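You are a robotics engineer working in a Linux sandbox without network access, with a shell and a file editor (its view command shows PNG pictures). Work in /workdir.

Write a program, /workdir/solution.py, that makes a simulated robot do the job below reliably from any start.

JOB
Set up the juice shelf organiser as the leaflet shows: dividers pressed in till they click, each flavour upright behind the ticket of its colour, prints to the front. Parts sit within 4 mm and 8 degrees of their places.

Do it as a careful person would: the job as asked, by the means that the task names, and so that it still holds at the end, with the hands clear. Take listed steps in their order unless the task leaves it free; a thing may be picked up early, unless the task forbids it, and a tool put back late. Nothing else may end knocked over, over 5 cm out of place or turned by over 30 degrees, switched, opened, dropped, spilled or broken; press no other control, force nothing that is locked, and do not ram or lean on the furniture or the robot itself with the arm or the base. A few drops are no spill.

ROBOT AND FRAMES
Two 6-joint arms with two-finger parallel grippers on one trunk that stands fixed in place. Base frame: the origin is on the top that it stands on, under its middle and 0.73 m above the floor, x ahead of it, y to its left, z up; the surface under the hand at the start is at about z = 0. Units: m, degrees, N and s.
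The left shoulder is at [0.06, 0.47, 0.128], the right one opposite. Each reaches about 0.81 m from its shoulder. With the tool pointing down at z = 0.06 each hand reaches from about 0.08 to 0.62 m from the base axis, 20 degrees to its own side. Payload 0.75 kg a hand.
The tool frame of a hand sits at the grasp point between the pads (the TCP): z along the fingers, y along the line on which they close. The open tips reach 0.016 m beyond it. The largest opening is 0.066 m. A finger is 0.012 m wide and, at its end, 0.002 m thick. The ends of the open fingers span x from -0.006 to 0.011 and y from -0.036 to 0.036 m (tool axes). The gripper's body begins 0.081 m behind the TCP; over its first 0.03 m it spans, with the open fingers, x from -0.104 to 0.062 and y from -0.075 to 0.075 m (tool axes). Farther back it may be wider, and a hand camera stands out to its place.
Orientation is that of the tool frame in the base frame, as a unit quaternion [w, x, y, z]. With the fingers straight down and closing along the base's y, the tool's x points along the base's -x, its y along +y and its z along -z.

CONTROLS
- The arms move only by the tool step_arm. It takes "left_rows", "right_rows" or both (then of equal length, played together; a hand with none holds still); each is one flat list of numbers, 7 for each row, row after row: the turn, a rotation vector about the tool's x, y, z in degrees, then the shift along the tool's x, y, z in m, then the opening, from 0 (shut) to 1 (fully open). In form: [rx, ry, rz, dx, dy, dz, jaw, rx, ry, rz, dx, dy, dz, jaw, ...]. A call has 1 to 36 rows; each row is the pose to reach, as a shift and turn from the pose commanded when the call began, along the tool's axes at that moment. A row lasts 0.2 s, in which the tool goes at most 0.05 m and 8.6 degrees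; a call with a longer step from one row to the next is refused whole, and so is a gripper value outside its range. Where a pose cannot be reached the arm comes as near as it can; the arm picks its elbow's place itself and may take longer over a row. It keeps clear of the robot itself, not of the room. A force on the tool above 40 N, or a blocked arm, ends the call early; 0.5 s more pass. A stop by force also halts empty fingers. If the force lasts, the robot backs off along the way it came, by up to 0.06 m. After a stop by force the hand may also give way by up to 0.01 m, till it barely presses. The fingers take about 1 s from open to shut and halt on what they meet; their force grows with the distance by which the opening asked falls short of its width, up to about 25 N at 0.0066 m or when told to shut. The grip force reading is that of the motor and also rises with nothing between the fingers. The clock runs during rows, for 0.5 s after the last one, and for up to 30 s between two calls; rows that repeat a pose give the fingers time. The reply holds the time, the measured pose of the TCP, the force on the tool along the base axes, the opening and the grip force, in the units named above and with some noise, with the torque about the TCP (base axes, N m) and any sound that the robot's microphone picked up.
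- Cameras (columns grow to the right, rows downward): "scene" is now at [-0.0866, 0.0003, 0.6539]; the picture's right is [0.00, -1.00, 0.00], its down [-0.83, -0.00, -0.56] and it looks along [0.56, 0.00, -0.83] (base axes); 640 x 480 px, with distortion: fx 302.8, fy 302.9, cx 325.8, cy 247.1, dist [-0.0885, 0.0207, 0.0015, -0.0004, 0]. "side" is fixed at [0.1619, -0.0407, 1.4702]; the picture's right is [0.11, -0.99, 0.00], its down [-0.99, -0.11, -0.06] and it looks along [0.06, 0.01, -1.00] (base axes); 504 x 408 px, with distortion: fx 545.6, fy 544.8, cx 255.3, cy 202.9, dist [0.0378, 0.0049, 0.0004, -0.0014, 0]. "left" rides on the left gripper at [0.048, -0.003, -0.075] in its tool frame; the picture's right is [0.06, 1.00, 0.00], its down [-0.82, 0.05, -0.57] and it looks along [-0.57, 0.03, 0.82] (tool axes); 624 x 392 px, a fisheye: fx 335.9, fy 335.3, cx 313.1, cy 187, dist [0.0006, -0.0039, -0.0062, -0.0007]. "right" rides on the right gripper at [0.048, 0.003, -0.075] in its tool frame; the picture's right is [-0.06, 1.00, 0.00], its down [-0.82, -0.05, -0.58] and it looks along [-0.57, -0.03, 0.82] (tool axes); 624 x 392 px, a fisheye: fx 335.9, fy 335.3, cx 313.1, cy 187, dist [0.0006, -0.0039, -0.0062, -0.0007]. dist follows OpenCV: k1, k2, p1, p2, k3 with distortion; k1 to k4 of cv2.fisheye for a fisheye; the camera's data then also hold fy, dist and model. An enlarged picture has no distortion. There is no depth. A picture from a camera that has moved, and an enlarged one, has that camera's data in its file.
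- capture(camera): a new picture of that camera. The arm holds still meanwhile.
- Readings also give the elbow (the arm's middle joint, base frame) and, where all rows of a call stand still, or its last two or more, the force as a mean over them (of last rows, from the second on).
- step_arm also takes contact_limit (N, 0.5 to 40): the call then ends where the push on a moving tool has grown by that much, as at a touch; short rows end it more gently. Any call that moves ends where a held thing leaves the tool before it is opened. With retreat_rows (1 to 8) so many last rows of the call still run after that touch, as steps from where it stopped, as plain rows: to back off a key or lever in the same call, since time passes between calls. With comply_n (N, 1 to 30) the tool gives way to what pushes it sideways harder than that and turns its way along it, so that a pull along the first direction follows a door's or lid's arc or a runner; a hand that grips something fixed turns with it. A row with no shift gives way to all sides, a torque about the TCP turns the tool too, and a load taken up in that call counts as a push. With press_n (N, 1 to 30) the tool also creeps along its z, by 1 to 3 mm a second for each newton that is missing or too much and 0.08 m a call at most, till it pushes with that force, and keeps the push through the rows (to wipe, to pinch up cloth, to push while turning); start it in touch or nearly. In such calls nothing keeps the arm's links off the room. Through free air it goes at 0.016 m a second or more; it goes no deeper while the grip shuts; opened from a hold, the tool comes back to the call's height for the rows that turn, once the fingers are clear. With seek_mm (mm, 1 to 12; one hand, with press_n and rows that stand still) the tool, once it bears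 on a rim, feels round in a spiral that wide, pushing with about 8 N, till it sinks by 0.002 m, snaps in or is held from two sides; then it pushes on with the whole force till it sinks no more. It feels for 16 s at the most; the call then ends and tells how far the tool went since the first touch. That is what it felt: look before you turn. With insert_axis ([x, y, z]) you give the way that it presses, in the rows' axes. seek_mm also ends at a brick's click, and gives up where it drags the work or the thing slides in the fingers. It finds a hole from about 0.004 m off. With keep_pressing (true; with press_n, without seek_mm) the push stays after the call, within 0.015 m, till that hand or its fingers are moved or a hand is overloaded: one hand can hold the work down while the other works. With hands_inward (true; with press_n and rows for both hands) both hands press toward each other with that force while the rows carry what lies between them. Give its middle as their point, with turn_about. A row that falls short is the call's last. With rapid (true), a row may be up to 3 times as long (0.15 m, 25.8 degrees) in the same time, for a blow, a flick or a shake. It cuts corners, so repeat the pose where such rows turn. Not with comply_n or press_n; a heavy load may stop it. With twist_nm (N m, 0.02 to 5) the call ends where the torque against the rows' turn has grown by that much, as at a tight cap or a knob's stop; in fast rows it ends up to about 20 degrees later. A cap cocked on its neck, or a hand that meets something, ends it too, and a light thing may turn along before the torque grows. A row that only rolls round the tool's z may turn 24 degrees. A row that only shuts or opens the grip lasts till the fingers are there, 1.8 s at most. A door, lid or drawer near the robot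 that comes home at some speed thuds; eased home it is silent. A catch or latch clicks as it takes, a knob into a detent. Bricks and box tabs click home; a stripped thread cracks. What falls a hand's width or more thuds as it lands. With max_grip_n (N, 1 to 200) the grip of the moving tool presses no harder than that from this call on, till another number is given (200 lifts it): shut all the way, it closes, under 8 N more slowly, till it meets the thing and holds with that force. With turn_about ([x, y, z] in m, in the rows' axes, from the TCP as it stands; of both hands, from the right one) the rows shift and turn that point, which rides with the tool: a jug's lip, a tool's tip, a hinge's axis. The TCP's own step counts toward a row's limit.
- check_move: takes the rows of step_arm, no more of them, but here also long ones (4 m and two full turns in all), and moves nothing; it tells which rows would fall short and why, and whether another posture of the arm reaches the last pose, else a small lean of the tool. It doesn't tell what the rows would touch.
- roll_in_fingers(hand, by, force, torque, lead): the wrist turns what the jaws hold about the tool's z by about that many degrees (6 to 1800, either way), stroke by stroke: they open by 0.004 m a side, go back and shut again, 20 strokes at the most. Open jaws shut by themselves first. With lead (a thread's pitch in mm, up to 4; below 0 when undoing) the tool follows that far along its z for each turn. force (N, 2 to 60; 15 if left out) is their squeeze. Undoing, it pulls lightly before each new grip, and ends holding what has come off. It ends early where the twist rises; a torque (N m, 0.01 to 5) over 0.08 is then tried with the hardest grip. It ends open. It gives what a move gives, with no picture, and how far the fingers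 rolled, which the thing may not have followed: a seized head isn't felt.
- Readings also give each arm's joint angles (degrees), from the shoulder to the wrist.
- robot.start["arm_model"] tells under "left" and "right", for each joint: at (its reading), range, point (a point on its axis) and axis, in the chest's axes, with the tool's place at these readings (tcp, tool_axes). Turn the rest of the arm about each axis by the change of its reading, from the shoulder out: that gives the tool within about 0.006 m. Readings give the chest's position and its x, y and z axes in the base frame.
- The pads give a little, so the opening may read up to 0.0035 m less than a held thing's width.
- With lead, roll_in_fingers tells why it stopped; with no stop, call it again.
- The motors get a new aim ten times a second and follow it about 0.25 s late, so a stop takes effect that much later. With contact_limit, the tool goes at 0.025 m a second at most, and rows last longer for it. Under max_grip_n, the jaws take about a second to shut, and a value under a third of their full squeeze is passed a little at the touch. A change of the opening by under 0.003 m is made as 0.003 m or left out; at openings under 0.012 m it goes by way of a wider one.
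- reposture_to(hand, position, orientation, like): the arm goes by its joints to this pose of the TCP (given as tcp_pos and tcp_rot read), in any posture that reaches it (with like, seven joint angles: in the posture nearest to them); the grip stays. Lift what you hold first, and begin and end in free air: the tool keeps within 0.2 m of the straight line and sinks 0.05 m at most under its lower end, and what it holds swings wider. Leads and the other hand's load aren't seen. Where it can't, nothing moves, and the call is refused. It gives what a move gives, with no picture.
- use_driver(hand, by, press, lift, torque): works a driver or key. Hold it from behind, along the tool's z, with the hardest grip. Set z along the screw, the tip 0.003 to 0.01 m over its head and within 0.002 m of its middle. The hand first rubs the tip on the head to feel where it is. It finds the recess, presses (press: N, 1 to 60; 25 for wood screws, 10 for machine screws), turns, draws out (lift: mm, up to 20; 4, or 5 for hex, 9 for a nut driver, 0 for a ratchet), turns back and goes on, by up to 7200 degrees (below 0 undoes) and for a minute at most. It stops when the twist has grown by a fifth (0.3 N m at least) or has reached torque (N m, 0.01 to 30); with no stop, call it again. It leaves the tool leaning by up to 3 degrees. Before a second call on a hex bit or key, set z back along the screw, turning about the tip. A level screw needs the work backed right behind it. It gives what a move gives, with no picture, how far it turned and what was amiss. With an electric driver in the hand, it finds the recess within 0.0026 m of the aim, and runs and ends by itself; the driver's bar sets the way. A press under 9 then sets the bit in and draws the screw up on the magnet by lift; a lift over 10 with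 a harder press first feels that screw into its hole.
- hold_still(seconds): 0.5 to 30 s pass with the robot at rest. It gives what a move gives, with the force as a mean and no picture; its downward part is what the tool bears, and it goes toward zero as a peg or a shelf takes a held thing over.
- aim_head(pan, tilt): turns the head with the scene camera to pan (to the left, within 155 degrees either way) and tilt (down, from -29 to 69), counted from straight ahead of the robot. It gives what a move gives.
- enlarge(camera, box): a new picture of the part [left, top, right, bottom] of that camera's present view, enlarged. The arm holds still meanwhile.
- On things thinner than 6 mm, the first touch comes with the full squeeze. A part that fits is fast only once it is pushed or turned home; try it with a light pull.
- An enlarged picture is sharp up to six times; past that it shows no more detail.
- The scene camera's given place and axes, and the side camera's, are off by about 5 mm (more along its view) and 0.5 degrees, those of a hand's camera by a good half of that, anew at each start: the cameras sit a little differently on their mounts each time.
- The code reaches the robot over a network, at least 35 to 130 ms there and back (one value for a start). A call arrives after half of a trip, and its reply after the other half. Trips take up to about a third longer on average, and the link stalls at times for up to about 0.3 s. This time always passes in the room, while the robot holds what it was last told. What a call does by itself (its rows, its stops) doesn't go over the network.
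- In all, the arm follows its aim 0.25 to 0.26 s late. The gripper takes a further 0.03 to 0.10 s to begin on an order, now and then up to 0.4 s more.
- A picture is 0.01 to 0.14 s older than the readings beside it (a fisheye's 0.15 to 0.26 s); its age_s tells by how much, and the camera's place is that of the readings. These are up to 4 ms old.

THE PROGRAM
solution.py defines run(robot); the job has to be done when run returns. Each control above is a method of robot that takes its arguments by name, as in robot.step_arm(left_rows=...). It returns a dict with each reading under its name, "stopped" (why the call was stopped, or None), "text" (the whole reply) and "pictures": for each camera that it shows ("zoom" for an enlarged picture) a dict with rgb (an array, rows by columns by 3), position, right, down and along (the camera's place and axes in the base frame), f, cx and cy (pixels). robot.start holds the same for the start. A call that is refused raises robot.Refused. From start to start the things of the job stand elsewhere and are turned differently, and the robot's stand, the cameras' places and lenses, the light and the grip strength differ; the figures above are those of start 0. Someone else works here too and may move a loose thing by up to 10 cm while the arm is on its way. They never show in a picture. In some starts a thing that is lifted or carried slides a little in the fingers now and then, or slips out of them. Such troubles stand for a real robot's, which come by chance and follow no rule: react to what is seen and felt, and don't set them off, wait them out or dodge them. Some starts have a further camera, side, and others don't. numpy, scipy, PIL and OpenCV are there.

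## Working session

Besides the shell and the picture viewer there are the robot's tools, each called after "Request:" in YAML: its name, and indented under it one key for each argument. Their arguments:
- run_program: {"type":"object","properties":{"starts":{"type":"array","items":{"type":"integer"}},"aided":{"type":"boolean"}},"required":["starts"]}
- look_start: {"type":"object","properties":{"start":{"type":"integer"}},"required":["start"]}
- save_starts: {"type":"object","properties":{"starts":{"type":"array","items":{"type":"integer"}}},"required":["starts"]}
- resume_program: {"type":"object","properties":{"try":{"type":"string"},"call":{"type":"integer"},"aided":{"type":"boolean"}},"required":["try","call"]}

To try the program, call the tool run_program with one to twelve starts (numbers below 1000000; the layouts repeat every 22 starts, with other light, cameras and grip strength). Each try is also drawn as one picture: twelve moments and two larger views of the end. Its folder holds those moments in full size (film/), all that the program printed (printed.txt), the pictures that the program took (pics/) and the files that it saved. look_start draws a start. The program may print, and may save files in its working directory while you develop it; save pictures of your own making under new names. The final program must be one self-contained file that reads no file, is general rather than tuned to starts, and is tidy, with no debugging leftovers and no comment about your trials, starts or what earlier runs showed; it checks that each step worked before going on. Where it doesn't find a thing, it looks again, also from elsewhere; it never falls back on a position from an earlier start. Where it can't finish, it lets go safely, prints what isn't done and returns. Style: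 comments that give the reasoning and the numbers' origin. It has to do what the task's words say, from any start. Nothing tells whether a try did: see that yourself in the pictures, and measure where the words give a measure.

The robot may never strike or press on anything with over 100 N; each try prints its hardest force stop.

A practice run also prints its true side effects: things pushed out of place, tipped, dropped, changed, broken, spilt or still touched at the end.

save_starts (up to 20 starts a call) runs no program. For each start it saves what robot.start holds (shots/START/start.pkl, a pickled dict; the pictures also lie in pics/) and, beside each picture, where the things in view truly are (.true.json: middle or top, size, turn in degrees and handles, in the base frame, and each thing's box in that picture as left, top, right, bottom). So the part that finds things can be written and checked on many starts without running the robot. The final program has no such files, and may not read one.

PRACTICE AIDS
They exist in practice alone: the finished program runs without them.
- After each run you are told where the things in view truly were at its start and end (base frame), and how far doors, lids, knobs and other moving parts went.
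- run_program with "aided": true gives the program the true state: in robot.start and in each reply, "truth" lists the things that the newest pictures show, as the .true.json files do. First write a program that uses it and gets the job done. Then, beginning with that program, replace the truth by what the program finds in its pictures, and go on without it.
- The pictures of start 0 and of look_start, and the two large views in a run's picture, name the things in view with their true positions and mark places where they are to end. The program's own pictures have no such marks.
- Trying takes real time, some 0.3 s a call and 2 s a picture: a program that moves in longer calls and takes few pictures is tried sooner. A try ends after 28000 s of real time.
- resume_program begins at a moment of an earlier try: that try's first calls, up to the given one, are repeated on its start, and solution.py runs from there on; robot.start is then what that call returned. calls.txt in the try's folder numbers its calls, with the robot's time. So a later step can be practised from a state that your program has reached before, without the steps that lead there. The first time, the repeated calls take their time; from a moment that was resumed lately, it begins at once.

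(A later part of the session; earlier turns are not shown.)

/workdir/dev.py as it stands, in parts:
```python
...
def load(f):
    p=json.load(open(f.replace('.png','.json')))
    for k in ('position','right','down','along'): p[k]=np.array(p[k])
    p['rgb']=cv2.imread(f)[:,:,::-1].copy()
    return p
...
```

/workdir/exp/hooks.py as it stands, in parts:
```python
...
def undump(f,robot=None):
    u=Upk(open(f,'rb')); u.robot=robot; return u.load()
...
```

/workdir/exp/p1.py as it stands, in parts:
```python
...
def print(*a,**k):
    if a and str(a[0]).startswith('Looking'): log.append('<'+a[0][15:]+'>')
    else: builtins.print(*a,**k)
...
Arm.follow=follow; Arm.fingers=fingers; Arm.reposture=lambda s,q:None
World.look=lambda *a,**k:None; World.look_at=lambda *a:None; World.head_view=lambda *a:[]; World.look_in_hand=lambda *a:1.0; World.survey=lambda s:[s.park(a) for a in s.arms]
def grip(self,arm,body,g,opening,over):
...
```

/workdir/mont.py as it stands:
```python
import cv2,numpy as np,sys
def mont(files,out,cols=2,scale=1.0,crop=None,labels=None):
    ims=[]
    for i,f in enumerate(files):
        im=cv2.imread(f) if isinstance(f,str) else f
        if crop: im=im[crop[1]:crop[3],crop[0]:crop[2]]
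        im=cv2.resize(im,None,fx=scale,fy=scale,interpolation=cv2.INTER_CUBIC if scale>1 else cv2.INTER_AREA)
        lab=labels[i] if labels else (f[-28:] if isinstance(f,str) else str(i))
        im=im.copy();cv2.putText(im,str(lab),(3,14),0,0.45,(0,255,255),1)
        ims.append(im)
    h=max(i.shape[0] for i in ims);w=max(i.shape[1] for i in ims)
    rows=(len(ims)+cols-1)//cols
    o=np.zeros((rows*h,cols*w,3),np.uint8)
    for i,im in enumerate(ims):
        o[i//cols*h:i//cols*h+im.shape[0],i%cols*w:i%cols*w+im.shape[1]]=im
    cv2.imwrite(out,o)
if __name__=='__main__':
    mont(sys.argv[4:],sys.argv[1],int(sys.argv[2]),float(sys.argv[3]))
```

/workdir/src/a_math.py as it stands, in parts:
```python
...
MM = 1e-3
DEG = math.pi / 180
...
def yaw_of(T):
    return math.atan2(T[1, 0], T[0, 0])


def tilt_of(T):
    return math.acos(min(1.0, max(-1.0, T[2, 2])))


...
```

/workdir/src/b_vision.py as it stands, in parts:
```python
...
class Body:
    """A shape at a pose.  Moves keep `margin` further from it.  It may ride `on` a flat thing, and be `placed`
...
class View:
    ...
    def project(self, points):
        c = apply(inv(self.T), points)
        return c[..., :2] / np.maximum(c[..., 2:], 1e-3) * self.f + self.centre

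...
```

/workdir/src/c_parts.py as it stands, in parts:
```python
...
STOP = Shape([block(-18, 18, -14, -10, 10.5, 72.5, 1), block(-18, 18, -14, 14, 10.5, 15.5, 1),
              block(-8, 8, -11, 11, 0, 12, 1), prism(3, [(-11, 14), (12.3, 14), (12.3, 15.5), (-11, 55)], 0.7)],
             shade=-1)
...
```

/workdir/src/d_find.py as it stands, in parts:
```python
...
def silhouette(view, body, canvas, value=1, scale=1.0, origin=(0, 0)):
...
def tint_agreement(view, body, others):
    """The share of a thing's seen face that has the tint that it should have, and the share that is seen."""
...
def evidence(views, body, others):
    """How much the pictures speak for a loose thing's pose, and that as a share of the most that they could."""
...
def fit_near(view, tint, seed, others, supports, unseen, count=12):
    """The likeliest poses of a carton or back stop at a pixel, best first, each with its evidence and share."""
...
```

```bash
cd /workdir && sed -i 's/World.look_at=lambda \*a:None/World.look_at=lambda *a:True/' exp/p1.py && (timeout 500 ./py exp/p1.py 12 2>&1 | tail -2 | cut -c1-260)
```

```text
   routes 38 time 6 max 0.3 tolls 3.5 legs 2.8 tight []
12 left 0 16s deck 180 y 0 tray 0.37 l:deck0 [fill324 guav 0.31,-0.44] r:guav49>40*
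```

Request:
run_program:
  starts: [34,35,36,37]
  aided: true

```text
start 34: the program ran to its end; ended at 1477 s after 697 calls; force stops 0; side effects: none; picture: runs/029_start34/film.png
truly, at the start (base frame, m): lane deck middle [0.343, 0.044, 0.008], turned -80.0 degrees; back stop middle [0.574, 0.324, 0.014], turned 69.0 degrees; back stop middle [0.327, 0.332, 0.044], turned -76.0 degrees; back stop middle [0.344, 0.27, 0.046], turned -90.0 degrees; guava shelf ticket middle [0.265, 0.28, 0.031], turned -90.0 degrees; litchi shelf ticket middle [0.265, 0.43, 0.031], turned -90.0 degrees; orange shelf ticket middle [0.265, 0.355, 0.031], turned -90.0 degrees; guava drink carton middle [0.295, -0.451, 0.019], turned -178.0 degrees; litchi drink carton middle [0.129, -0.293, 0.06], turned -134.0 degrees; orange drink carton middle [0.165, -0.173, 0.06], turned 60.0 degrees; guava drink carton middle [0.52, -0.296, 0.068], turned 71.0 degrees; litchi drink carton middle [0.324, -0.289, 0.068], turned 171.0 degrees; orange drink carton middle [0.36, -0.364, 0.068], turned -172.0 degrees; lane divider middle [0.435, 0.46, 0.034], turned -90.0 degrees; lane divider middle [0.435, 0.424, 0.034], turned -90.0 degrees; lane divider middle [0.435, 0.388, 0.034], turned -90.0 degrees
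truly, at the end (base frame, m): lane deck middle [0.231, -0.01, 0.008], turned 179.0 degrees; back stop middle [0.454, 0.148, 0.014], turned -30.0 degrees; back stop middle [0.296, -0.046, 0.042], turned 180.0 degrees; back stop middle [0.344, 0.27, 0.046], turned -90.0 degrees; guava shelf ticket middle [0.265, 0.28, 0.031], turned -90.0 degrees; litchi shelf ticket middle [0.265, 0.43, 0.031], turned -90.0 degrees; orange shelf ticket middle [0.265, 0.355, 0.031], turned -90.0 degrees; guava drink carton middle [0.295, -0.451, 0.019], turned -178.0 degrees; litchi drink carton middle [0.129, -0.293, 0.06], turned -134.0 degrees; orange drink carton middle [0.132, -0.171, 0.06], turned 30.0 degrees; guava drink carton middle [0.52, -0.296, 0.068], turned 71.0 degrees; litchi drink carton middle [0.324, -0.289, 0.068], turned 171.0 degrees; orange drink carton middle [0.36, -0.364, 0.068], turned -172.0 degrees; lane divider middle [0.132, -0.008, 0.03], turned 178.0 degrees; lane divider middle [0.198, -0.009, 0.03], turned 179.0 degrees; lane divider middle [0.264, -0.011, 0.03], turned 179.0 degrees
Looking again: the back stop isn't where it was
Not done: back stop, back stop, guava ticket, litchi ticket, orange ticket, back guava carton, back litchi carton, back orange carton, front guava carton, front litchi carton, front orange carton
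calls 697 robot 1477 s wall 1983 s mem 628 MB

start 35: the program ran to its end; ended at 1392 s after 648 calls; force stops 0; side effects: none; picture: runs/029_start35/film.png
truly, at the start (base frame, m): lane deck middle [0.288, 0.062, 0.008], turned 16.0 degrees; back stop middle [0.454, 0.262, 0.044], turned -105.0 degrees; back stop middle [0.405, 0.351, 0.042], turned -68.0 degrees; back stop middle [0.335, 0.206, 0.036], turned -161.0 degrees; guava shelf ticket middle [0.251, 0.288, 0.031], turned -82.0 degrees; litchi shelf ticket middle [0.229, 0.436, 0.031], turned -82.0 degrees; orange shelf ticket middle [0.24, 0.362, 0.031], turned -82.0 degrees; guava drink carton middle [0.279, -0.152, 0.068], turned 138.0 degrees; litchi drink carton middle [0.228, -0.312, 0.068], turned -169.0 degrees; orange drink carton middle [0.074, -0.143, 0.06], turned 64.0 degrees; guava drink carton middle [0.511, -0.331, 0.068], turned -169.0 degrees; litchi drink carton middle [0.375, -0.346, 0.068], turned -20.0 degrees; orange drink carton middle [0.492, -0.18, 0.068], turned 70.0 degrees; lane divider middle [0.393, 0.491, 0.034], turned -82.0 degrees; lane divider middle [0.398, 0.455, 0.034], turned -82.0 degrees; lane divider middle [0.403, 0.419, 0.034], turned -82.0 degrees
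truly, at the end (base frame, m): lane deck middle [0.226, 0.038, 0.008], turned 5.0 degrees; back stop middle [0.157, 0.068, 0.042], turned 5.0 degrees; back stop middle [0.223, 0.073, 0.042], turned 5.0 degrees; back stop middle [0.288, 0.079, 0.042], turned 5.0 degrees; guava shelf ticket middle [0.166, -0.035, 0.027], turned 5.0 degrees; litchi shelf ticket middle [0.232, -0.029, 0.027], turned 5.0 degrees; orange shelf ticket middle [0.297, -0.023, 0.027], turned 5.0 degrees; guava drink carton middle [0.165, -0.011, 0.076], turned 6.0 degrees; litchi drink carton middle [0.226, 0.036, 0.076], turned 5.0 degrees; orange drink carton middle [0.292, 0.044, 0.076], turned 5.0 degrees; guava drink carton middle [0.16, 0.032, 0.076], turned 5.0 degrees; litchi drink carton middle [0.231, -0.005, 0.076], turned 6.0 degrees; orange drink carton middle [0.295, 0.0, 0.076], turned 6.0 degrees; lane divider middle [0.258, 0.041, 0.03], turned -175.0 degrees; lane divider middle [0.193, 0.035, 0.03], turned -175.0 degrees; lane divider middle [0.127, 0.03, 0.03], turned -175.0 degrees
Looking again: the orange ticket doesn't go in
Looking again: the left hand has met something
The organiser is set up.
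calls 648 robot 1391 s wall 2147 s mem 619 MB

start 36: the program ran to its end; ended at 1492 s after 674 calls; force stops 0; side effects: none; picture: runs/029_start36/film.png
truly, at the start (base frame, m): lane deck middle [0.375, -0.048, 0.008], turned 157.0 degrees; back stop middle [0.441, 0.231, 0.042], turned 177.0 degrees; back stop middle [0.362, 0.147, 0.045], turned -117.0 degrees; back stop middle [0.331, 0.232, 0.041], turned -177.0 degrees; guava shelf ticket middle [0.219, 0.196, 0.031], turned -92.0 degrees; litchi shelf ticket middle [0.224, 0.346, 0.031], turned -92.0 degrees; orange shelf ticket middle [0.221, 0.271, 0.031], turned -92.0 degrees; guava drink carton middle [0.465, -0.514, 0.023], turned 72.0 degrees; litchi drink carton middle [0.19, -0.586, 0.019], turned -27.0 degrees; orange drink carton middle [0.206, -0.255, 0.068], turned 86.0 degrees; guava drink carton middle [0.481, -0.411, 0.068], turned 179.0 degrees; litchi drink carton middle [0.331, -0.355, 0.068], turned 113.0 degrees; orange drink carton middle [0.392, -0.322, 0.068], turned -99.0 degrees; lane divider middle [0.395, 0.37, 0.034], turned -92.0 degrees; lane divider middle [0.394, 0.334, 0.034], turned -92.0 degrees; lane divider middle [0.392, 0.298, 0.034], turned -92.0 degrees
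truly, at the end (base frame, m): lane deck middle [0.229, 0.0, 0.008], turned 173.0 degrees; back stop middle [0.29, -0.043, 0.042], turned 173.0 degrees; back stop middle [0.159, -0.028, 0.042], turned 173.0 degrees; back stop middle [0.225, -0.035, 0.042], turned 173.0 degrees; guava shelf ticket middle [0.302, 0.059, 0.027], turned 173.0 degrees; litchi shelf ticket middle [0.237, 0.065, 0.027], turned 173.0 degrees; orange shelf ticket middle [0.172, 0.073, 0.027], turned 173.0 degrees; guava drink carton middle [0.3, 0.033, 0.076], turned 172.0 degrees; litchi drink carton middle [0.234, 0.042, 0.076], turned 173.0 degrees; orange drink carton middle [0.163, 0.009, 0.076], turned 173.0 degrees; guava drink carton middle [0.295, -0.007, 0.076], turned 173.0 degrees; litchi drink carton middle [0.229, 0.002, 0.076], turned 173.0 degrees; orange drink carton middle [0.169, 0.049, 0.076], turned 172.0 degrees; lane divider middle [0.196, 0.004, 0.03], turned 173.0 degrees; lane divider middle [0.262, -0.004, 0.03], turned 173.0 degrees; lane divider middle [0.327, -0.012, 0.03], turned 173.0 degrees
Looking again: the left hand has met something
The organiser is set up.
calls 674 robot 1491 s wall 2229 s mem 699 MB

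start 37: the program ran to its end; ended at 1253 s after 564 calls; force stops 0; side effects: none; picture: runs/029_start37/film.png
truly, at the start (base frame, m): lane deck middle [0.316, 0.031, 0.008], turned -10.0 degrees; back stop middle [0.484, 0.27, 0.046], turned -90.0 degrees; back stop middle [0.325, 0.349, 0.044], turned -59.0 degrees; back stop middle [0.429, 0.319, 0.042], turned 171.0 degrees; guava shelf ticket middle [0.265, 0.28, 0.031], turned -90.0 degrees; litchi shelf ticket middle [0.265, 0.43, 0.031], turned -90.0 degrees; orange shelf ticket middle [0.265, 0.355, 0.031], turned -90.0 degrees; guava drink carton middle [0.241, -0.067, 0.03], turned -169.0 degrees; litchi drink carton middle [0.174, -0.285, 0.06], turned -132.0 degrees; orange drink carton middle [0.131, -0.197, 0.06], turned -41.0 degrees; guava drink carton middle [0.324, -0.262, 0.068], turned 10.0 degrees; litchi drink carton middle [0.477, -0.287, 0.068], turned -120.0 degrees; orange drink carton middle [0.45, -0.395, 0.068], turned 135.0 degrees; lane divider middle [0.435, 0.46, 0.034], turned -90.0 degrees; lane divider middle [0.435, 0.424, 0.034], turned -90.0 degrees; lane divider middle [0.435, 0.388, 0.034], turned -90.0 degrees
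truly, at the end (base frame, m): lane deck middle [0.227, 0.035, 0.008], turned 1.0 degrees; back stop middle [0.161, 0.069, 0.042], turned 0.0 degrees; back stop middle [0.292, 0.071, 0.042], turned 1.0 degrees; back stop middle [0.226, 0.07, 0.042], turned 1.0 degrees; guava shelf ticket middle [0.161, -0.032, 0.027], turned 1.0 degrees; litchi shelf ticket middle [0.227, -0.032, 0.027], turned 1.0 degrees; orange shelf ticket middle [0.293, -0.03, 0.027], turned 1.0 degrees; guava drink carton middle [0.163, -0.008, 0.076], turned 1.0 degrees; litchi drink carton middle [0.227, 0.033, 0.076], turned 1.0 degrees; orange drink carton middle [0.295, 0.037, 0.076], turned 0.0 degrees; guava drink carton middle [0.162, 0.033, 0.076], turned 0.0 degrees; litchi drink carton middle [0.229, -0.007, 0.076], turned 1.0 degrees; orange drink carton middle [0.294, -0.006, 0.076], turned 1.0 degrees; lane divider middle [0.26, 0.035, 0.03], turned -179.0 degrees; lane divider middle [0.194, 0.035, 0.03], turned -180.0 degrees; lane divider middle [0.128, 0.034, 0.03], turned -180.0 degrees
The organiser is set up.
calls 564 robot 1251 s wall 1781 s mem 689 MB
```

```bash
cd /workdir; grep -n "grip \|lower\|PRINT\|look_at\|check" runs/029_start34/log.txt | cut -d: -f2- | awk '$1>225' | cut -c1-175 | head -48
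```

```text
230 516  look_at orange carton [0.9 0.8 -0.1 0.3 -0.5 0.1] share 0.59
230 516 grip right orange carton [161.7 -161.1 59.6] at [0.0 0.0 99.0] w 46 lean 0 open 64
244 547  lower orange carton True [130.0 -160.0 -0.5] lean 0 [-0.9 0.4 0.1 0.0 0.0 0.0] [95.7 163.4 59.5] TRUE [96.2 163.7 60.0] yaw -150 tilt 0
248 554  look_at orange carton [-0.8 0.1 0.5 0.1 -0.2 -0.1] share 0.64
248 554 grip right orange carton [128.2 -160.6 59.9] at [0.0 0.0 99.0] w 46 lean 0 open 64
262 584  lower orange carton True [130.0 -160.0 -0.5] lean 1 [0.3 -1.5 0.1 -0.3 0.1 -0.1] [93.4 163.5 59.5] TRUE [94.2 163.7 60.0] yaw -120 tilt 1
266 591  look_at orange carton [-0.7 -0.0 0.4 0.1 -0.2 0.1] share 0.59
266 591 grip right orange carton [130.9 -160.9 59.8] at [0.0 0.0 99.0] w 46 lean 0 open 64
282 626  lower orange carton True [130.0 -160.0 -0.5] lean 1 [0.9 -0.8 -0.0 0.1 0.1 -0.1] [93.4 163.5 59.5] TRUE [94.2 163.7 60.0] yaw -150 tilt 0
286 632  look_at orange carton [-0.8 -0.1 0.2 0.1 -0.2 -0.3] share 0.64
286 632 grip right orange carton [130.6 -160.8 59.7] at [0.0 0.0 99.0] w 46 lean 0 open 64
300 663  lower orange carton True [130.0 -160.0 -0.5] lean 1 [-0.8 -0.4 -0.2 0.0 0.3 -0.1] [94.6 163.9 59.3] TRUE [95.2 163.7 60.0] yaw -120 tilt 1
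304 669  look_at orange carton [-0.6 0.4 -0.1 0.0 -0.4 -0.1] share 0.57
304 669 grip right orange carton [129.3 -161.0 59.4] at [0.0 0.0 99.0] w 46 lean 0 open 64
322 708  lower orange carton True [130.0 -160.0 -0.5] lean 2 [0.7 -1.2 0.6 -0.1 -0.1 -0.3] [93.6 163.9 60.1] TRUE [94.1 165.7 60.0] yaw -150 tilt 1
326 715  look_at orange carton [-0.2 -2.3 0.4 0.1 -0.1 -0.2] share 0.62
326 715 grip right orange carton [131.9 -162.9 59.9] at [0.0 0.0 99.0] w 46 lean 0 open 64
340 746  lower orange carton True [130.0 -160.0 -0.5] lean 1 [0.3 -0.1 -0.5 -0.0 -0.0 0.0] [94.5 163.1 59.0] TRUE [95.2 162.7 60.0] yaw -119 tilt 0
344 752  look_at orange carton [-0.3 0.5 0.1 0.1 -0.3 0.1] share 0.59
344 752 grip right orange carton [129.5 -160.2 59.6] at [0.0 0.0 99.0] w 46 lean 0 open 64
361 788  lower orange carton True [130.0 -160.0 -0.5] lean 0 [-0.8 -0.0 -0.3 0.0 0.2 -0.1] [95.3 163.6 59.1] TRUE [96.2 163.7 60.0] yaw -150 tilt 0
365 794  look_at orange carton [-0.6 0.0 0.3 0.1 -0.2 -0.3] share 0.64
365 794 grip right orange carton [128.9 -160.8 59.8] at [0.0 0.0 99.0] w 46 lean 0 open 64
379 825  lower orange carton True [130.0 -160.0 -0.5] lean 1 [0.5 0.2 -0.2 0.1 -0.0 -0.1] [94.6 162.8 59.3] TRUE [95.2 162.7 60.0] yaw -120 tilt 0
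383 831  look_at orange carton [-0.3 -0.2 0.3 -0.0 -0.3 -0.2] share 0.57
383 831 grip right orange carton [130.0 -160.3 59.8] at [0.0 0.0 99.0] w 46 lean 0 open 64
397 861  lower orange carton True [130.0 -160.0 -0.5] lean 0 [-0.3 0.0 0.3 0.0 0.0 0.0] [94.9 163.4 59.8] TRUE [96.2 163.7 60.0] yaw -150 tilt 0
401 868  look_at orange carton [-0.9 -0.1 0.5 0.1 -0.2 -0.2] share 0.64
401 868 grip right orange carton [129.0 -160.8 59.9] at [0.0 0.0 99.0] w 46 lean 0 open 64
415 898  lower orange carton True [130.0 -160.0 -0.5] lean 1 [-0.3 -0.4 -0.2 0.0 -0.0 -0.4] [94.5 163.8 59.3] TRUE [95.2 163.7 60.0] yaw -120 tilt 0
419 904  look_at orange carton [-0.2 0.1 0.1 0.2 -0.3 -0.5] share 0.58
419 904 grip right orange carton [130.0 -161.0 59.6] at [0.0 0.0 99.0] w 46 lean 0 open 64
433 934  lower orange carton True [130.0 -160.0 -0.5] lean 0 [0.3 0.7 -0.1 0.1 0.0 -0.1] [94.8 162.6 59.4] TRUE [96.2 162.7 60.0] yaw -150 tilt 0
437 941  look_at orange carton [-1.2 0.7 0.3 0.2 -0.1 -0.3] share 0.64
437 941 grip right orange carton [128.6 -159.6 59.7] at [0.0 0.0 99.0] w 46 lean 0 open 64
455 980  lower orange carton True [130.0 -160.0 -0.5] lean 1 [-0.7 -0.9 -0.1 -0.2 0.1 0.0] [94.5 164.2 59.4] TRUE [95.1 164.7 60.0] yaw -119 tilt 1
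459 986  look_at orange carton [-1.4 -0.2 0.3 0.2 -0.2 0.2] share 0.59
459 986 grip right orange carton [129.7 -162.4 59.8] at [0.0 0.0 99.0] w 46 lean 0 open 64
475 1021  lower orange carton True [130.0 -160.0 -0.5] lean 0 [0.5 0.0 0.0 0.2 -0.2 0.0] [94.4 163.2 59.5] TRUE [95.2 163.7 60.0] yaw -150 tilt 0
479 1027  look_at orange carton [-0.3 0.1 0.2 0.1 -0.2 -0.1] share 0.64
479 1027 grip right orange carton [129.8 -160.4 59.7] at [0.0 0.0 99.0] w 46 lean 0 open 64
493 1058  lower orange carton True [130.0 -160.0 -0.5] lean 0 [0.4 -1.0 -0.2 -0.1 0.1 0.2] [93.7 163.3 59.3] TRUE [94.2 163.7 60.0] yaw -119 tilt 1
497 1064  look_at orange carton [-0.1 -0.4 0.2 0.1 -0.3 0.1] share 0.57
497 1064 grip right orange carton [131.2 -160.7 59.7] at [0.0 0.0 99.0] w 46 lean 0 open 64
511 1095  lower orange carton True [130.0 -160.0 -0.5] lean 0 [-0.2 0.3 -0.0 0.1 -0.1 0.1] [95.1 163.2 59.5] TRUE [96.2 163.7 60.0] yaw -150 tilt 0
515 1101  look_at orange carton [-0.7 0.0 0.4 0.0 -0.2 -0.1] share 0.64
515 1101 grip right orange carton [128.8 -160.5 59.9] at [0.0 0.0 99.0] w 46 lean 0 open 64
531 1135  lower orange carton True [130.0 -160.0 -0.5] lean 1 [-1.4 -0.1 -0.2 -0.1 0.1 0.1] [95.4 164.4 59.3] TRUE [96.1 164.7 60.0] yaw -119 tilt 1
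```

```bash
cd /workdir && grep "grip \|lower\|PRINT\|look_at\|check\|search\|first" runs/029_start34/log.txt | awk '$1>150 && $1<232 || /first/' | cut -c1-200; ls runs/029_start34/snap | sort -n | sed -n 5,16p | tr '\n' ' '; ls runs/029_start34/dbg | grep survey0; cp $(ls runs/029_start34/dbg/*survey0.jpg | tail -1) v/a.jpg; python3 -c "
import cv2
im=cv2.imread('v/a.jpg'); cv2.imwrite('v/m.jpg',cv2.resize(im[150:1100,200:1900],None,fx=.6,fy=.6))"
```

```text
16 4 first deck [338.9 56.9] -80 tray [363.4 368.5] missing [] ('guava', 'litchi', 'orange') ['guava', 'orange', 'litchi']
163 369  lower divider True [127.8 5.3 4.0] lean 0 [-0.1 1.2 0.3 0.2 -0.0 0.1] [98.9 1.1 30.3] TRUE [99.0 -0.3 30.0] yaw -1 tilt 0
167 373  check divider True 0.0 mm 0.0 deg [99.0 0.0 30.0] TRUE [99.0 -0.3 30.0] yaw -1 tilt 0
169 380  look_at back stop [0.0 0.0 0.0 0.0 0.0 0.0] share -0.30
169 380 PRINT Looking again: the back stop isn't where it was
182 387  search [('back stop', '[692.8 -197.2 5.8]', '112', '0.28')] 0
184 401  look_at back stop [0.4 -0.3 -0.4 -2.4 -0.6 1.3] share 0.31
184 401 grip left back stop [321.2 344.3 44.1] at [0.0 -12.0 62.0] w 4 lean 1 open 22
204 448  lower back stop True [291.9 -34.0 5.5] lean 0 [0.3 -0.4 -1.0 -0.0 -0.3 0.1] [-65.9 35.6 40.8] TRUE [-65.6 34.9 42.0] yaw 1 tilt 0
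208 452  check back stop True 0.0 mm 0.0 deg [-66.0 36.0 41.8] TRUE [-65.6 34.9 42.0] yaw 1 tilt 0
211 463  look_at back stop [0.6 -0.8 1.1 -0.8 0.2 0.7] share 0.71
211 463 grip left back stop [568.9 338.9 13.8] at [0.0 4.0 13.0] w 36 lean 0 open 54
225 500  lower back stop True [468.1 191.4 13.7] lean 0 [-0.4 -0.1 -0.2 -0.1 0.1 0.0] [-221.4 -160.7 13.7] TRUE [-221.2 -160.9 14.0] yaw 151 tilt 90
230 516  look_at orange carton [0.9 0.8 -0.1 0.3 -0.5 0.1] share 0.59
230 516 grip right orange carton [161.7 -161.1 59.6] at [0.0 0.0 99.0] w 46 lean 0 open 64
144.pkl 167.pkl 169.pkl 182.pkl 208.pkl 227.pkl 246.pkl 264.pkl 284.pkl 302.pkl 324.pkl 342.pkl 0016_survey0.jpg
0071_survey0.jpg
0182_survey0.jpg
```

View /workdir/v/m.jpg

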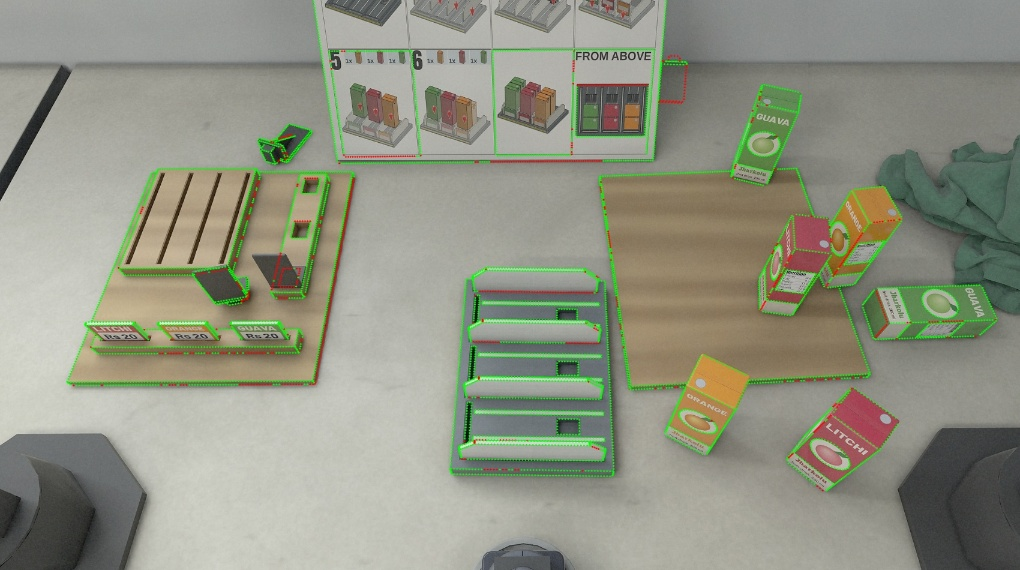

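```bash
cd /workdir && python3 mont.py v/m.jpg 2 0.8 runs/029_start34/dbg/0169_at0.jpg runs/029_start34/dbg/0184_at0.jpg; cat > exp/k2.py <<'E'
from dev import *
for n in ('0169','0184'):
    v,others,b,T=undump(f'runs/029_start34/dbg/{n}_at.pkl',None)
    b.T=T; print(n,(b.middle/MM).round(),round(tilt_of(T)/DEG),round(yaw_of(T)/DEG),'eye',(v.T[:3,3]/MM).round())
    unseen=np.zeros(v.rgb.shape[:2],np.float32)
    for bl in v.blockers+[o for o in others if o.tint]: silhouette(v,bl,unseen)
    for tot,sh,t in fit_near(v,'stop',v.project(b.middle),others,others,unseen)[:3]:
        print('  %.3f %.2f'%(tot,sh),(t.middle/MM).round(),round(tilt_of(t.T)/DEG),round(yaw_of(t.T)/DEG),'tint %.2f'%tint_agreement(v,t,others)[0],'edge %.2f'%evidence([v],Body(STOP,t.T),others)[1])
E
./py exp/k2.py; grep -o "'name': 'back stop'[^}]*" <(python3 -c "
import json,glob
print(json.load(open(glob.glob('shots/12/pics/*scene*.true.json')[0])))") | cut -c1-140
```

```text
0169 [333. 278.  56.] 1 -92 eye [320. 318. 216.]
  0.044 0.16 [337. 285.  56.] 3 -90 tint 0.27 edge 0.29
  0.013 0.07 [339. 289.  57.] 12 -90 tint 0.28 edge 0.23
  -0.005 -0.02 [337. 283.  57.] 11 -89 tint 0.36 edge 0.04
0184 [320. 344.  44.] 3 -77 eye [293. 377. 203.]
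  0.078 0.27 [321. 346.  44.] 3 -76 tint 0.39 edge 0.38
  0.061 0.19 [322. 342.  45.] 6 -75 tint 0.40 edge 0.28
  0.036 0.15 [320. 350.  45.] 12 -77 tint 0.36 edge 0.25
'name': 'back stop', 'centre': [0.574, 0.324, 0.014], 'size': [0.036, 0.028, 0.072], 'yaw': 69.0, 'tilt': 90, 'foot_top_z': [0.0, 0.028], 'b
'name': 'back stop', 'centre': [0.327, 0.332, 0.044], 'size': [0.036, 0.028, 0.072], 'yaw': -76.0, 'tilt': 0, 'foot_top_z': [0.008, 0.081], 
'name': 'back stop', 'centre': [0.344, 0.27, 0.046], 'size': [0.036, 0.028, 0.072], 'yaw': -90.0, 'tilt': 0, 'foot_top_z': [0.01, 0.082], 'b
```

View /workdir/v/m.jpg

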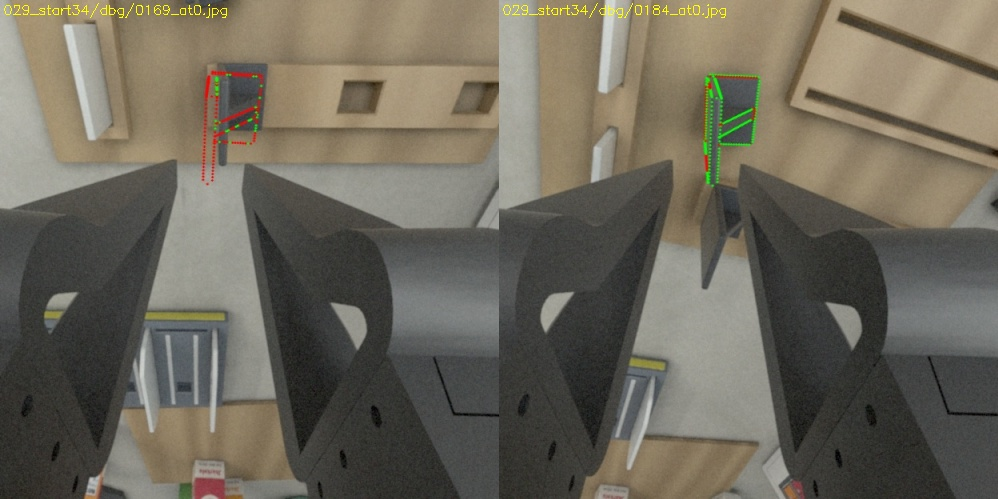

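```bash
cd /workdir && grep -n "HOLDER_SOCKETS" src/*.py | cut -c1-170; sed -n 45,112p src/b_vision.py; sed -n 120,124p src/d_find.py; python3 - <<'E'
import json,glob,math
for s in range(22):
    d=json.load(open(glob.glob(f'shots/{s}/pics/*scene*.true.json')[0]))
    d=d if isinstance(d,list) else d['things']
    print(s,[(round(t['centre'][2]*1000),t['tilt']) for t in d if t['name']=='back stop'],end='; ')
E
grep -h "look_at back stop" runs/02[589]*/log.txt | awk '{print $NF}' | sort -n | tr '\n' ' '
```

```text
src/c_parts.py:8:HOLDER_SOCKETS = ((85, -25), (85, 45), (85, 115))
src/c_parts.py:34:    lines = [line for x, y in HOLDER_SOCKETS for line in frame_lines((x, y, 20.1), (9.9, 0, 0), (0, 12.9, 0), -1)]
class Shape:
    """Convex pieces and drawn lines, with the points along their edges that are looked for in pictures.
    Shade is as for lines, but of the outline.  A crisp shape shows its creases as plainly as its outline.
    No edge has less than the `fewest` points: of a plate seen edge on, the short edges tell the most."""
    PITCH = 1.5 * MM

    def __init__(self, solids, lines=(), shade=0, crisp=False, fewest=1):
        self.solids, self.crisp = solids, crisp
        self.corners = np.vstack([s.core + s.radius * np.sign(s.core - s.middle) for s in solids])
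        self.middle = (self.corners.min(0) + self.corners.max(0)) / 2
        self.size = np.linalg.norm(self.corners - self.middle, axis=1).max()
        rows = []
        edges = [(a, b, n1, n2, unit(n1 + n2), s.radius, k, shade)
                 for k, s in enumerate(solids) for a, b, n1, n2 in s.edges]
        for a, b, n1, n2, out, radius, k, sign in edges + [(a, b, n, n, o, 0, -1, s) for a, b, n, o, s in lines]:
            count = max(fewest, round(np.linalg.norm(b - a) / self.PITCH))
            for t in (np.arange(count) + 0.5) / count:
                rows.append(np.r_[a + t * (b - a), unit(b - a), n1, n2, out, radius, k, sign])
        self.samples = np.array(rows)
        rims = self.samples[self.samples[:, 16] >= 0][::3]
        self.rim = np.vstack([rims[:, :3] + rims[:, 15:16] * rims[:, 12:15]] + [s.core for s in solids])
        self._skin = None

    @property
    def skin(self):
        """Points about 4 mm apart on the surface, and their normals."""
        if self._skin is None:
            rows = []
            for s in self.solids:
                for plane in s.planes:
                    n = plane[:3]
                    u = unit(np.cross(n, EX if abs(n[0]) < 0.9 else EY))
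                    v = np.cross(n, u)
                    a, b = (np.linspace(w.min(), w.max(), 2 + int(np.ptp(w) / (4 * MM)))
                            for w in (s.core @ u, s.core @ v))
                    p = (a[:, None, None] * u + b[None, :, None] * v - plane[3] * n).reshape(-1, 3)
                    p = p[depth_in(s.planes, p) < 0.2 * MM]
                    rows.append(np.c_[p, np.tile(n, (len(p), 1))])
            rims = self.samples[self.samples[:, 16] >= 0][::2]
            rows.append(np.c_[rims[:, :3] + rims[:, 15:16] * rims[:, 12:15], rims[:, 12:15]])
            self._skin = np.vstack(rows)
        return self._skin


def depth_in(planes, points):
    """Below zero inside a convex piece; outside, a lower bound of the distance to it."""
    return (planes[:, :3] @ points.T + planes[:, 3:]).max(0)


class Body:
    """A shape at a pose.  Moves keep `margin` further from it.  It may ride `on` a flat thing, and be `placed`
    there so exactly that a camera can be matched to it."""
    on, placed = None, False

    def __init__(self, shape, T, name="", tint=None, margin=0.0):
        self.shape, self.T, self.name, self.tint, self.margin = shape, T, name, tint, margin

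    def at(self, T):
        return Body(self.shape, T, self.name, self.tint, self.margin)

    @property
    def middle(self):
        return apply(self.T, self.shape.middle)

    @property
    def corners(self):
        return apply(self.T, self.shape.corners)

def stock_on(T):
    """Where the dividers and the tickets stand on a tray with the pose T."""
    return ([Body(DIVIDER, T @ shift(x * MM, 65 * MM, 8 * MM), "divider") for x in RACK_SLOTS] +
            [Body(TICKET, T @ shift(x * MM, -105 * MM, 8 * MM), "ticket") for x in BAR_SLOTS])

0 [(44, 0), (14, 90), (45, 5)]; 1 [(14, 90), (36, 0), (44, 0)]; 2 [(44, 0), (44, 0), (44, 0)]; 3 [(18, 90), (44, 0), (44, 0)]; 4 [(36, 0), (44, 0), (14, 90)]; 5 [(44, 0), (36, 0), (45, 5)]; 6 [(45, 4), (22, 69), (14, 90)]; 7 [(14, 90), (36, 0), (36, 0)]; 8 [(36, 0), (42, 33), (36, 0)]; 9 [(44, 0), (24, 81), (26, 90)]; 10 [(44, 0), (44, 0), (5, 113)]; 11 [(45, 4), (18, 90), (45, 4)]; 12 [(14, 90), (44, 0), (46, 0)]; 13 [(44, 0), (42, 36), (36, 0)]; 14 [(42, 45), (45, 5), (41, 47)]; 15 [(46, 0), (44, 0), (42, 46)]; 16 [(44, 0), (36, 0), (36, 0)]; 17 [(44, 0), (44, 0), (44, 0)]; 18 [(14, 90), (43, 29), (44, 0)]; 19 [(14, 90), (36, 0), (45, 5)]; 20 [(18, 90), (44, 0), (44, 0)]; 21 [(16, 93), (44, 0), (44, 0)]; -0.30 0.31 0.33 0.42 0.42 0.42 0.43 0.43 0.44 0.45 0.46 0.51 0.52 0.53 0.53 0.53 0.54 0.54 0.55 0.55 0.56 0.56 0.56 0.56 0.57 0.57 0.58 0.58 0.58 0.59 0.59 0.59 0.60 0.60 0.60 0.60 0.61 0.61 0.61 0.61 0.61 0.62 0.65 0.65 0.66 0.70 0.70 0.70 0.71 0.72 0.75 0.75 0.76 0.76 
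```

```bash
cd /workdir && for r in 029_start35 029_start36; do n=$(grep -n "met something" runs/$r/log.txt | head -1 | cut -d: -f1); sed -n "$((n-7)),$((n+1))p" runs/$r/log.txt | cut -c1-200; echo; done; grep "ticket" runs/029_start35/log.txt | grep "orange\|PRINT" | grep -v "first" | cut -c1-215 | head -24
```

```text
391 880  in_hand orange ticket [0.1 0.0 0.0 -0.0 -0.2 0.0] share 0.55 views 1 open 2.7 [66.0 -85.1 54.1] TRUE [65.7 -86.1 50.0] yaw 0 tilt 1
397 897    f 0 [0.7 -1.5 15.2 -0.7 -0.1 0.3] [4.3 -9.8 5.2]
398 900    f 8 [0.9 -0.3 14.4 0.0 -0.1 -0.3] [-6.4 12.9 2.8]
399 902    f 15 [0.8 -0.9 14.5 -0.1 0.0 0.2] [-2.0 2.4 15.4]
399 902  lower orange ticket False [299.3 -21.5 4.0] lean 1 [0.8 -0.9 14.5 -0.1 0.0 0.2] [66.8 -66.9 41.5] TRUE [67.4 -67.1 38.0] yaw 0 tilt 1
402 907  look deck [0.5 -0.1 0.0 0.0 0.0 -0.1] local [0.1 -0.0 1.4 -0.0 -0.1 0.0] sup 0.76 460
402 907  in_hand orange ticket [0.8 0.1 -5.3 -0.1 0.4 -0.2] share 0.61 views 1 open 2.7 [67.2 -86.0 53.9] TRUE [66.7 -87.1 56.0] yaw 0 tilt 0
405 915 PRINT Looking again: the left hand has met something
405 915 -- snap

146 313  check divider True 0.0 mm 0.0 deg [33.0 -0.0 30.0] TRUE [33.2 0.1 30.0] yaw 0 tilt 0
146 313 -- snap
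149 325  look_at back stop [-0.6 -7.5 3.6 -33.8 5.0 0.1] share 0.62
151 331  look_at back stop [1.3 2.3 0.1 4.2 -0.7 -0.4] share 0.58
151 331 grip left back stop [329.7 228.9 42.4] at [0.0 -12.0 60.0] w 36 lean 23 open 54
156 343  gripped 34.7 [0.1 -0.4 -0.6 0.2 -0.0 -0.2]
160 355  in_hand back stop [-1.2 1.5 0.3 7.2 1.2 0.2] share 0.62 views 1 open 34.7 [46.6 173.1 70.2] TRUE [47.4 172.1 70.0] yaw -172 tilt 6
163 362 PRINT Looking again: the left hand has met something
163 362 -- snap

298 664  look_at orange ticket [-0.2 1.0 -0.1 -0.0 0.0 -0.1] share 0.79
298 664 grip left orange ticket [240.7 363.2 30.9] at [0.0 0.0 32.0] w 4 lean 0 open 22
307 687  in_hand orange ticket [-1.4 -0.1 -0.5 0.1 0.2 0.1] share 0.48 views 1 open 2.7 [65.6 -86.2 62.9] TRUE [66.7 -86.1 58.0] yaw 0 tilt 1
317 714  lower orange ticket False [299.3 -20.2 4.0] lean 1 [-0.2 -0.8 5.4 -0.4 -0.2 -0.0] [65.7 -66.6 32.4] TRUE [66.5 -66.0 27.0] yaw 0 tilt 0
320 720  in_hand orange ticket [-0.1 0.0 -0.4 0.1 -0.6 0.1] share 0.54 views 1 open 2.7 [65.8 -84.9 52.4] TRUE [66.9 -84.2 47.0] yaw 0 tilt 0
328 742  lower orange ticket False [299.7 -20.2 4.0] lean 1 [-1.0 -0.7 5.2 -0.3 -0.0 0.0] [65.0 -66.6 32.2] TRUE [67.5 -66.1 27.0] yaw 0 tilt 1
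331 748  in_hand orange ticket [0.3 0.0 -0.3 0.0 -0.3 0.0] share 0.49 views 1 open 2.7 [66.5 -86.1 56.3] TRUE [67.7 -86.2 51.0] yaw 0 tilt 0
341 774  lower orange ticket False [299.8 -20.1 4.0] lean 0 [-0.6 -0.4 5.0 -0.2 -0.3 -0.1] [65.3 -66.3 32.0] TRUE [66.5 -66.0 27.0] yaw 0 tilt 0
344 780  in_hand orange ticket [0.1 -0.0 -0.1 -0.0 -0.1 0.0] share 0.56 views 1 open 2.7 [67.2 -85.4 54.6] TRUE [68.9 -84.3 50.0] yaw 0 tilt 0
352 802  lower orange ticket False [299.9 -19.8 4.0] lean 1 [-1.1 -0.9 4.5 -0.3 -0.1 -0.0] [64.9 -66.8 31.5] TRUE [66.5 -66.0 27.0] yaw 0 tilt 0
353 805 PRINT Looking again: the orange ticket doesn't go in
368 822  in_hand orange ticket [0.3 0.0 0.1 0.0 0.5 -0.1] share 0.53 views 1 open 2.7 [65.0 -84.8 54.1] TRUE [65.8 -85.1 51.0] yaw 0 tilt 0
377 846  lower orange ticket False [299.3 -21.2 4.0] lean 0 [0.4 0.2 3.5 -0.1 -0.2 -0.0] [66.3 -65.7 30.5] TRUE [67.5 -66.1 27.0] yaw 0 tilt 0
380 852  in_hand orange ticket [-0.2 -0.0 -0.1 0.0 -0.5 0.0] share 0.52 views 1 open 2.7 [65.3 -85.3 57.4] TRUE [66.7 -86.1 53.0] yaw 0 tilt 0
388 874  lower orange ticket False [299.7 -21.4 4.0] lean 1 [-0.2 0.4 4.2 -0.3 0.0 -0.1] [65.8 -65.5 31.2] TRUE [66.5 -66.0 27.0] yaw 0 tilt 1
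391 880  in_hand orange ticket [0.1 0.0 0.0 -0.0 -0.2 0.0] share 0.55 views 1 open 2.7 [66.0 -85.1 54.1] TRUE [65.7 -86.1 50.0] yaw 0 tilt 1
399 902  lower orange ticket False [299.3 -21.5 4.0] lean 1 [0.8 -0.9 14.5 -0.1 0.0 0.2] [66.8 -66.9 41.5] TRUE [67.4 -67.1 38.0] yaw 0 tilt 1
402 907  in_hand orange ticket [0.8 0.1 -5.3 -0.1 0.4 -0.2] share 0.61 views 1 open 2.7 [67.2 -86.0 53.9] TRUE [66.7 -87.1 56.0] yaw 0 tilt 0
421 935  in_hand orange ticket [0.0 -0.1 -0.0 -0.1 -0.0 0.0] share 0.60 views 1 open 2.7 [65.6 -86.1 54.7] TRUE [64.8 -86.0 56.0] yaw 0 tilt 0
429 957  lower orange ticket True [299.6 -20.0 4.0] lean 1 [-0.3 0.2 -0.8 0.0 -0.0 -0.0] [65.7 -65.8 26.2] TRUE [65.6 -65.0 27.0] yaw 0 tilt 0
433 961  check orange ticket True 0.0 mm 0.0 deg [66.0 -66.0 27.0] TRUE [65.6 -65.0 27.0] yaw 0 tilt 0
```

```bash
cd /workdir && ./lg 029_start36 163 200 | grep -v "    f " | cut -c1-190 | head -12; sed -n 158,164p runs/029_start36/calls.txt | cut -c1-160; python3 mont.py v/m.jpg 3 0.6 runs/029_start35/dbg/0307_hand0.jpg runs/029_start35/dbg/0402_hand0.jpg runs/029_start36/dbg/0160_hand0.jpg
```

```text
163 362 PRINT Looking again: the left hand has met something
177 372 survey missing []
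179 382  in_hand back stop [0.0 0.4 0.3 0.4 0 0] share 0.62 views 1 open 34.7 [-197.5 96.9 65.3] TRUE [-196.4 97.8 65.0] yaw -142 tilt 1
190 405  lower back stop True [410.0 -120.0 -0.3] lean 38 [-0.6 0.2 0.4 -0.2 0.3 0] [-196.1 95.6 36.4] TRUE [-196.3 96.8 36.0] yaw -142 tilt
195 419  look_at back stop [1.5 -0.6 -1.1 2.4 0.7 -7.5] share 0.76
197 429  look_at back stop [-0.4 -0.2 1.0 -0.1 -0.9 1.6] share 0.54
197 429 grip left back stop [440.4 230.4 41.0] at [0.0 -10.2 42.0] w 36 lean 29 open 48
158 353.1 s step_arm
159 355.4 s step_arm
160 355.5 s enlarge
161 357.8 s step_arm
162 359.8 s step_arm
163 361.9 s step_arm
164 363.9 s step_arm
```

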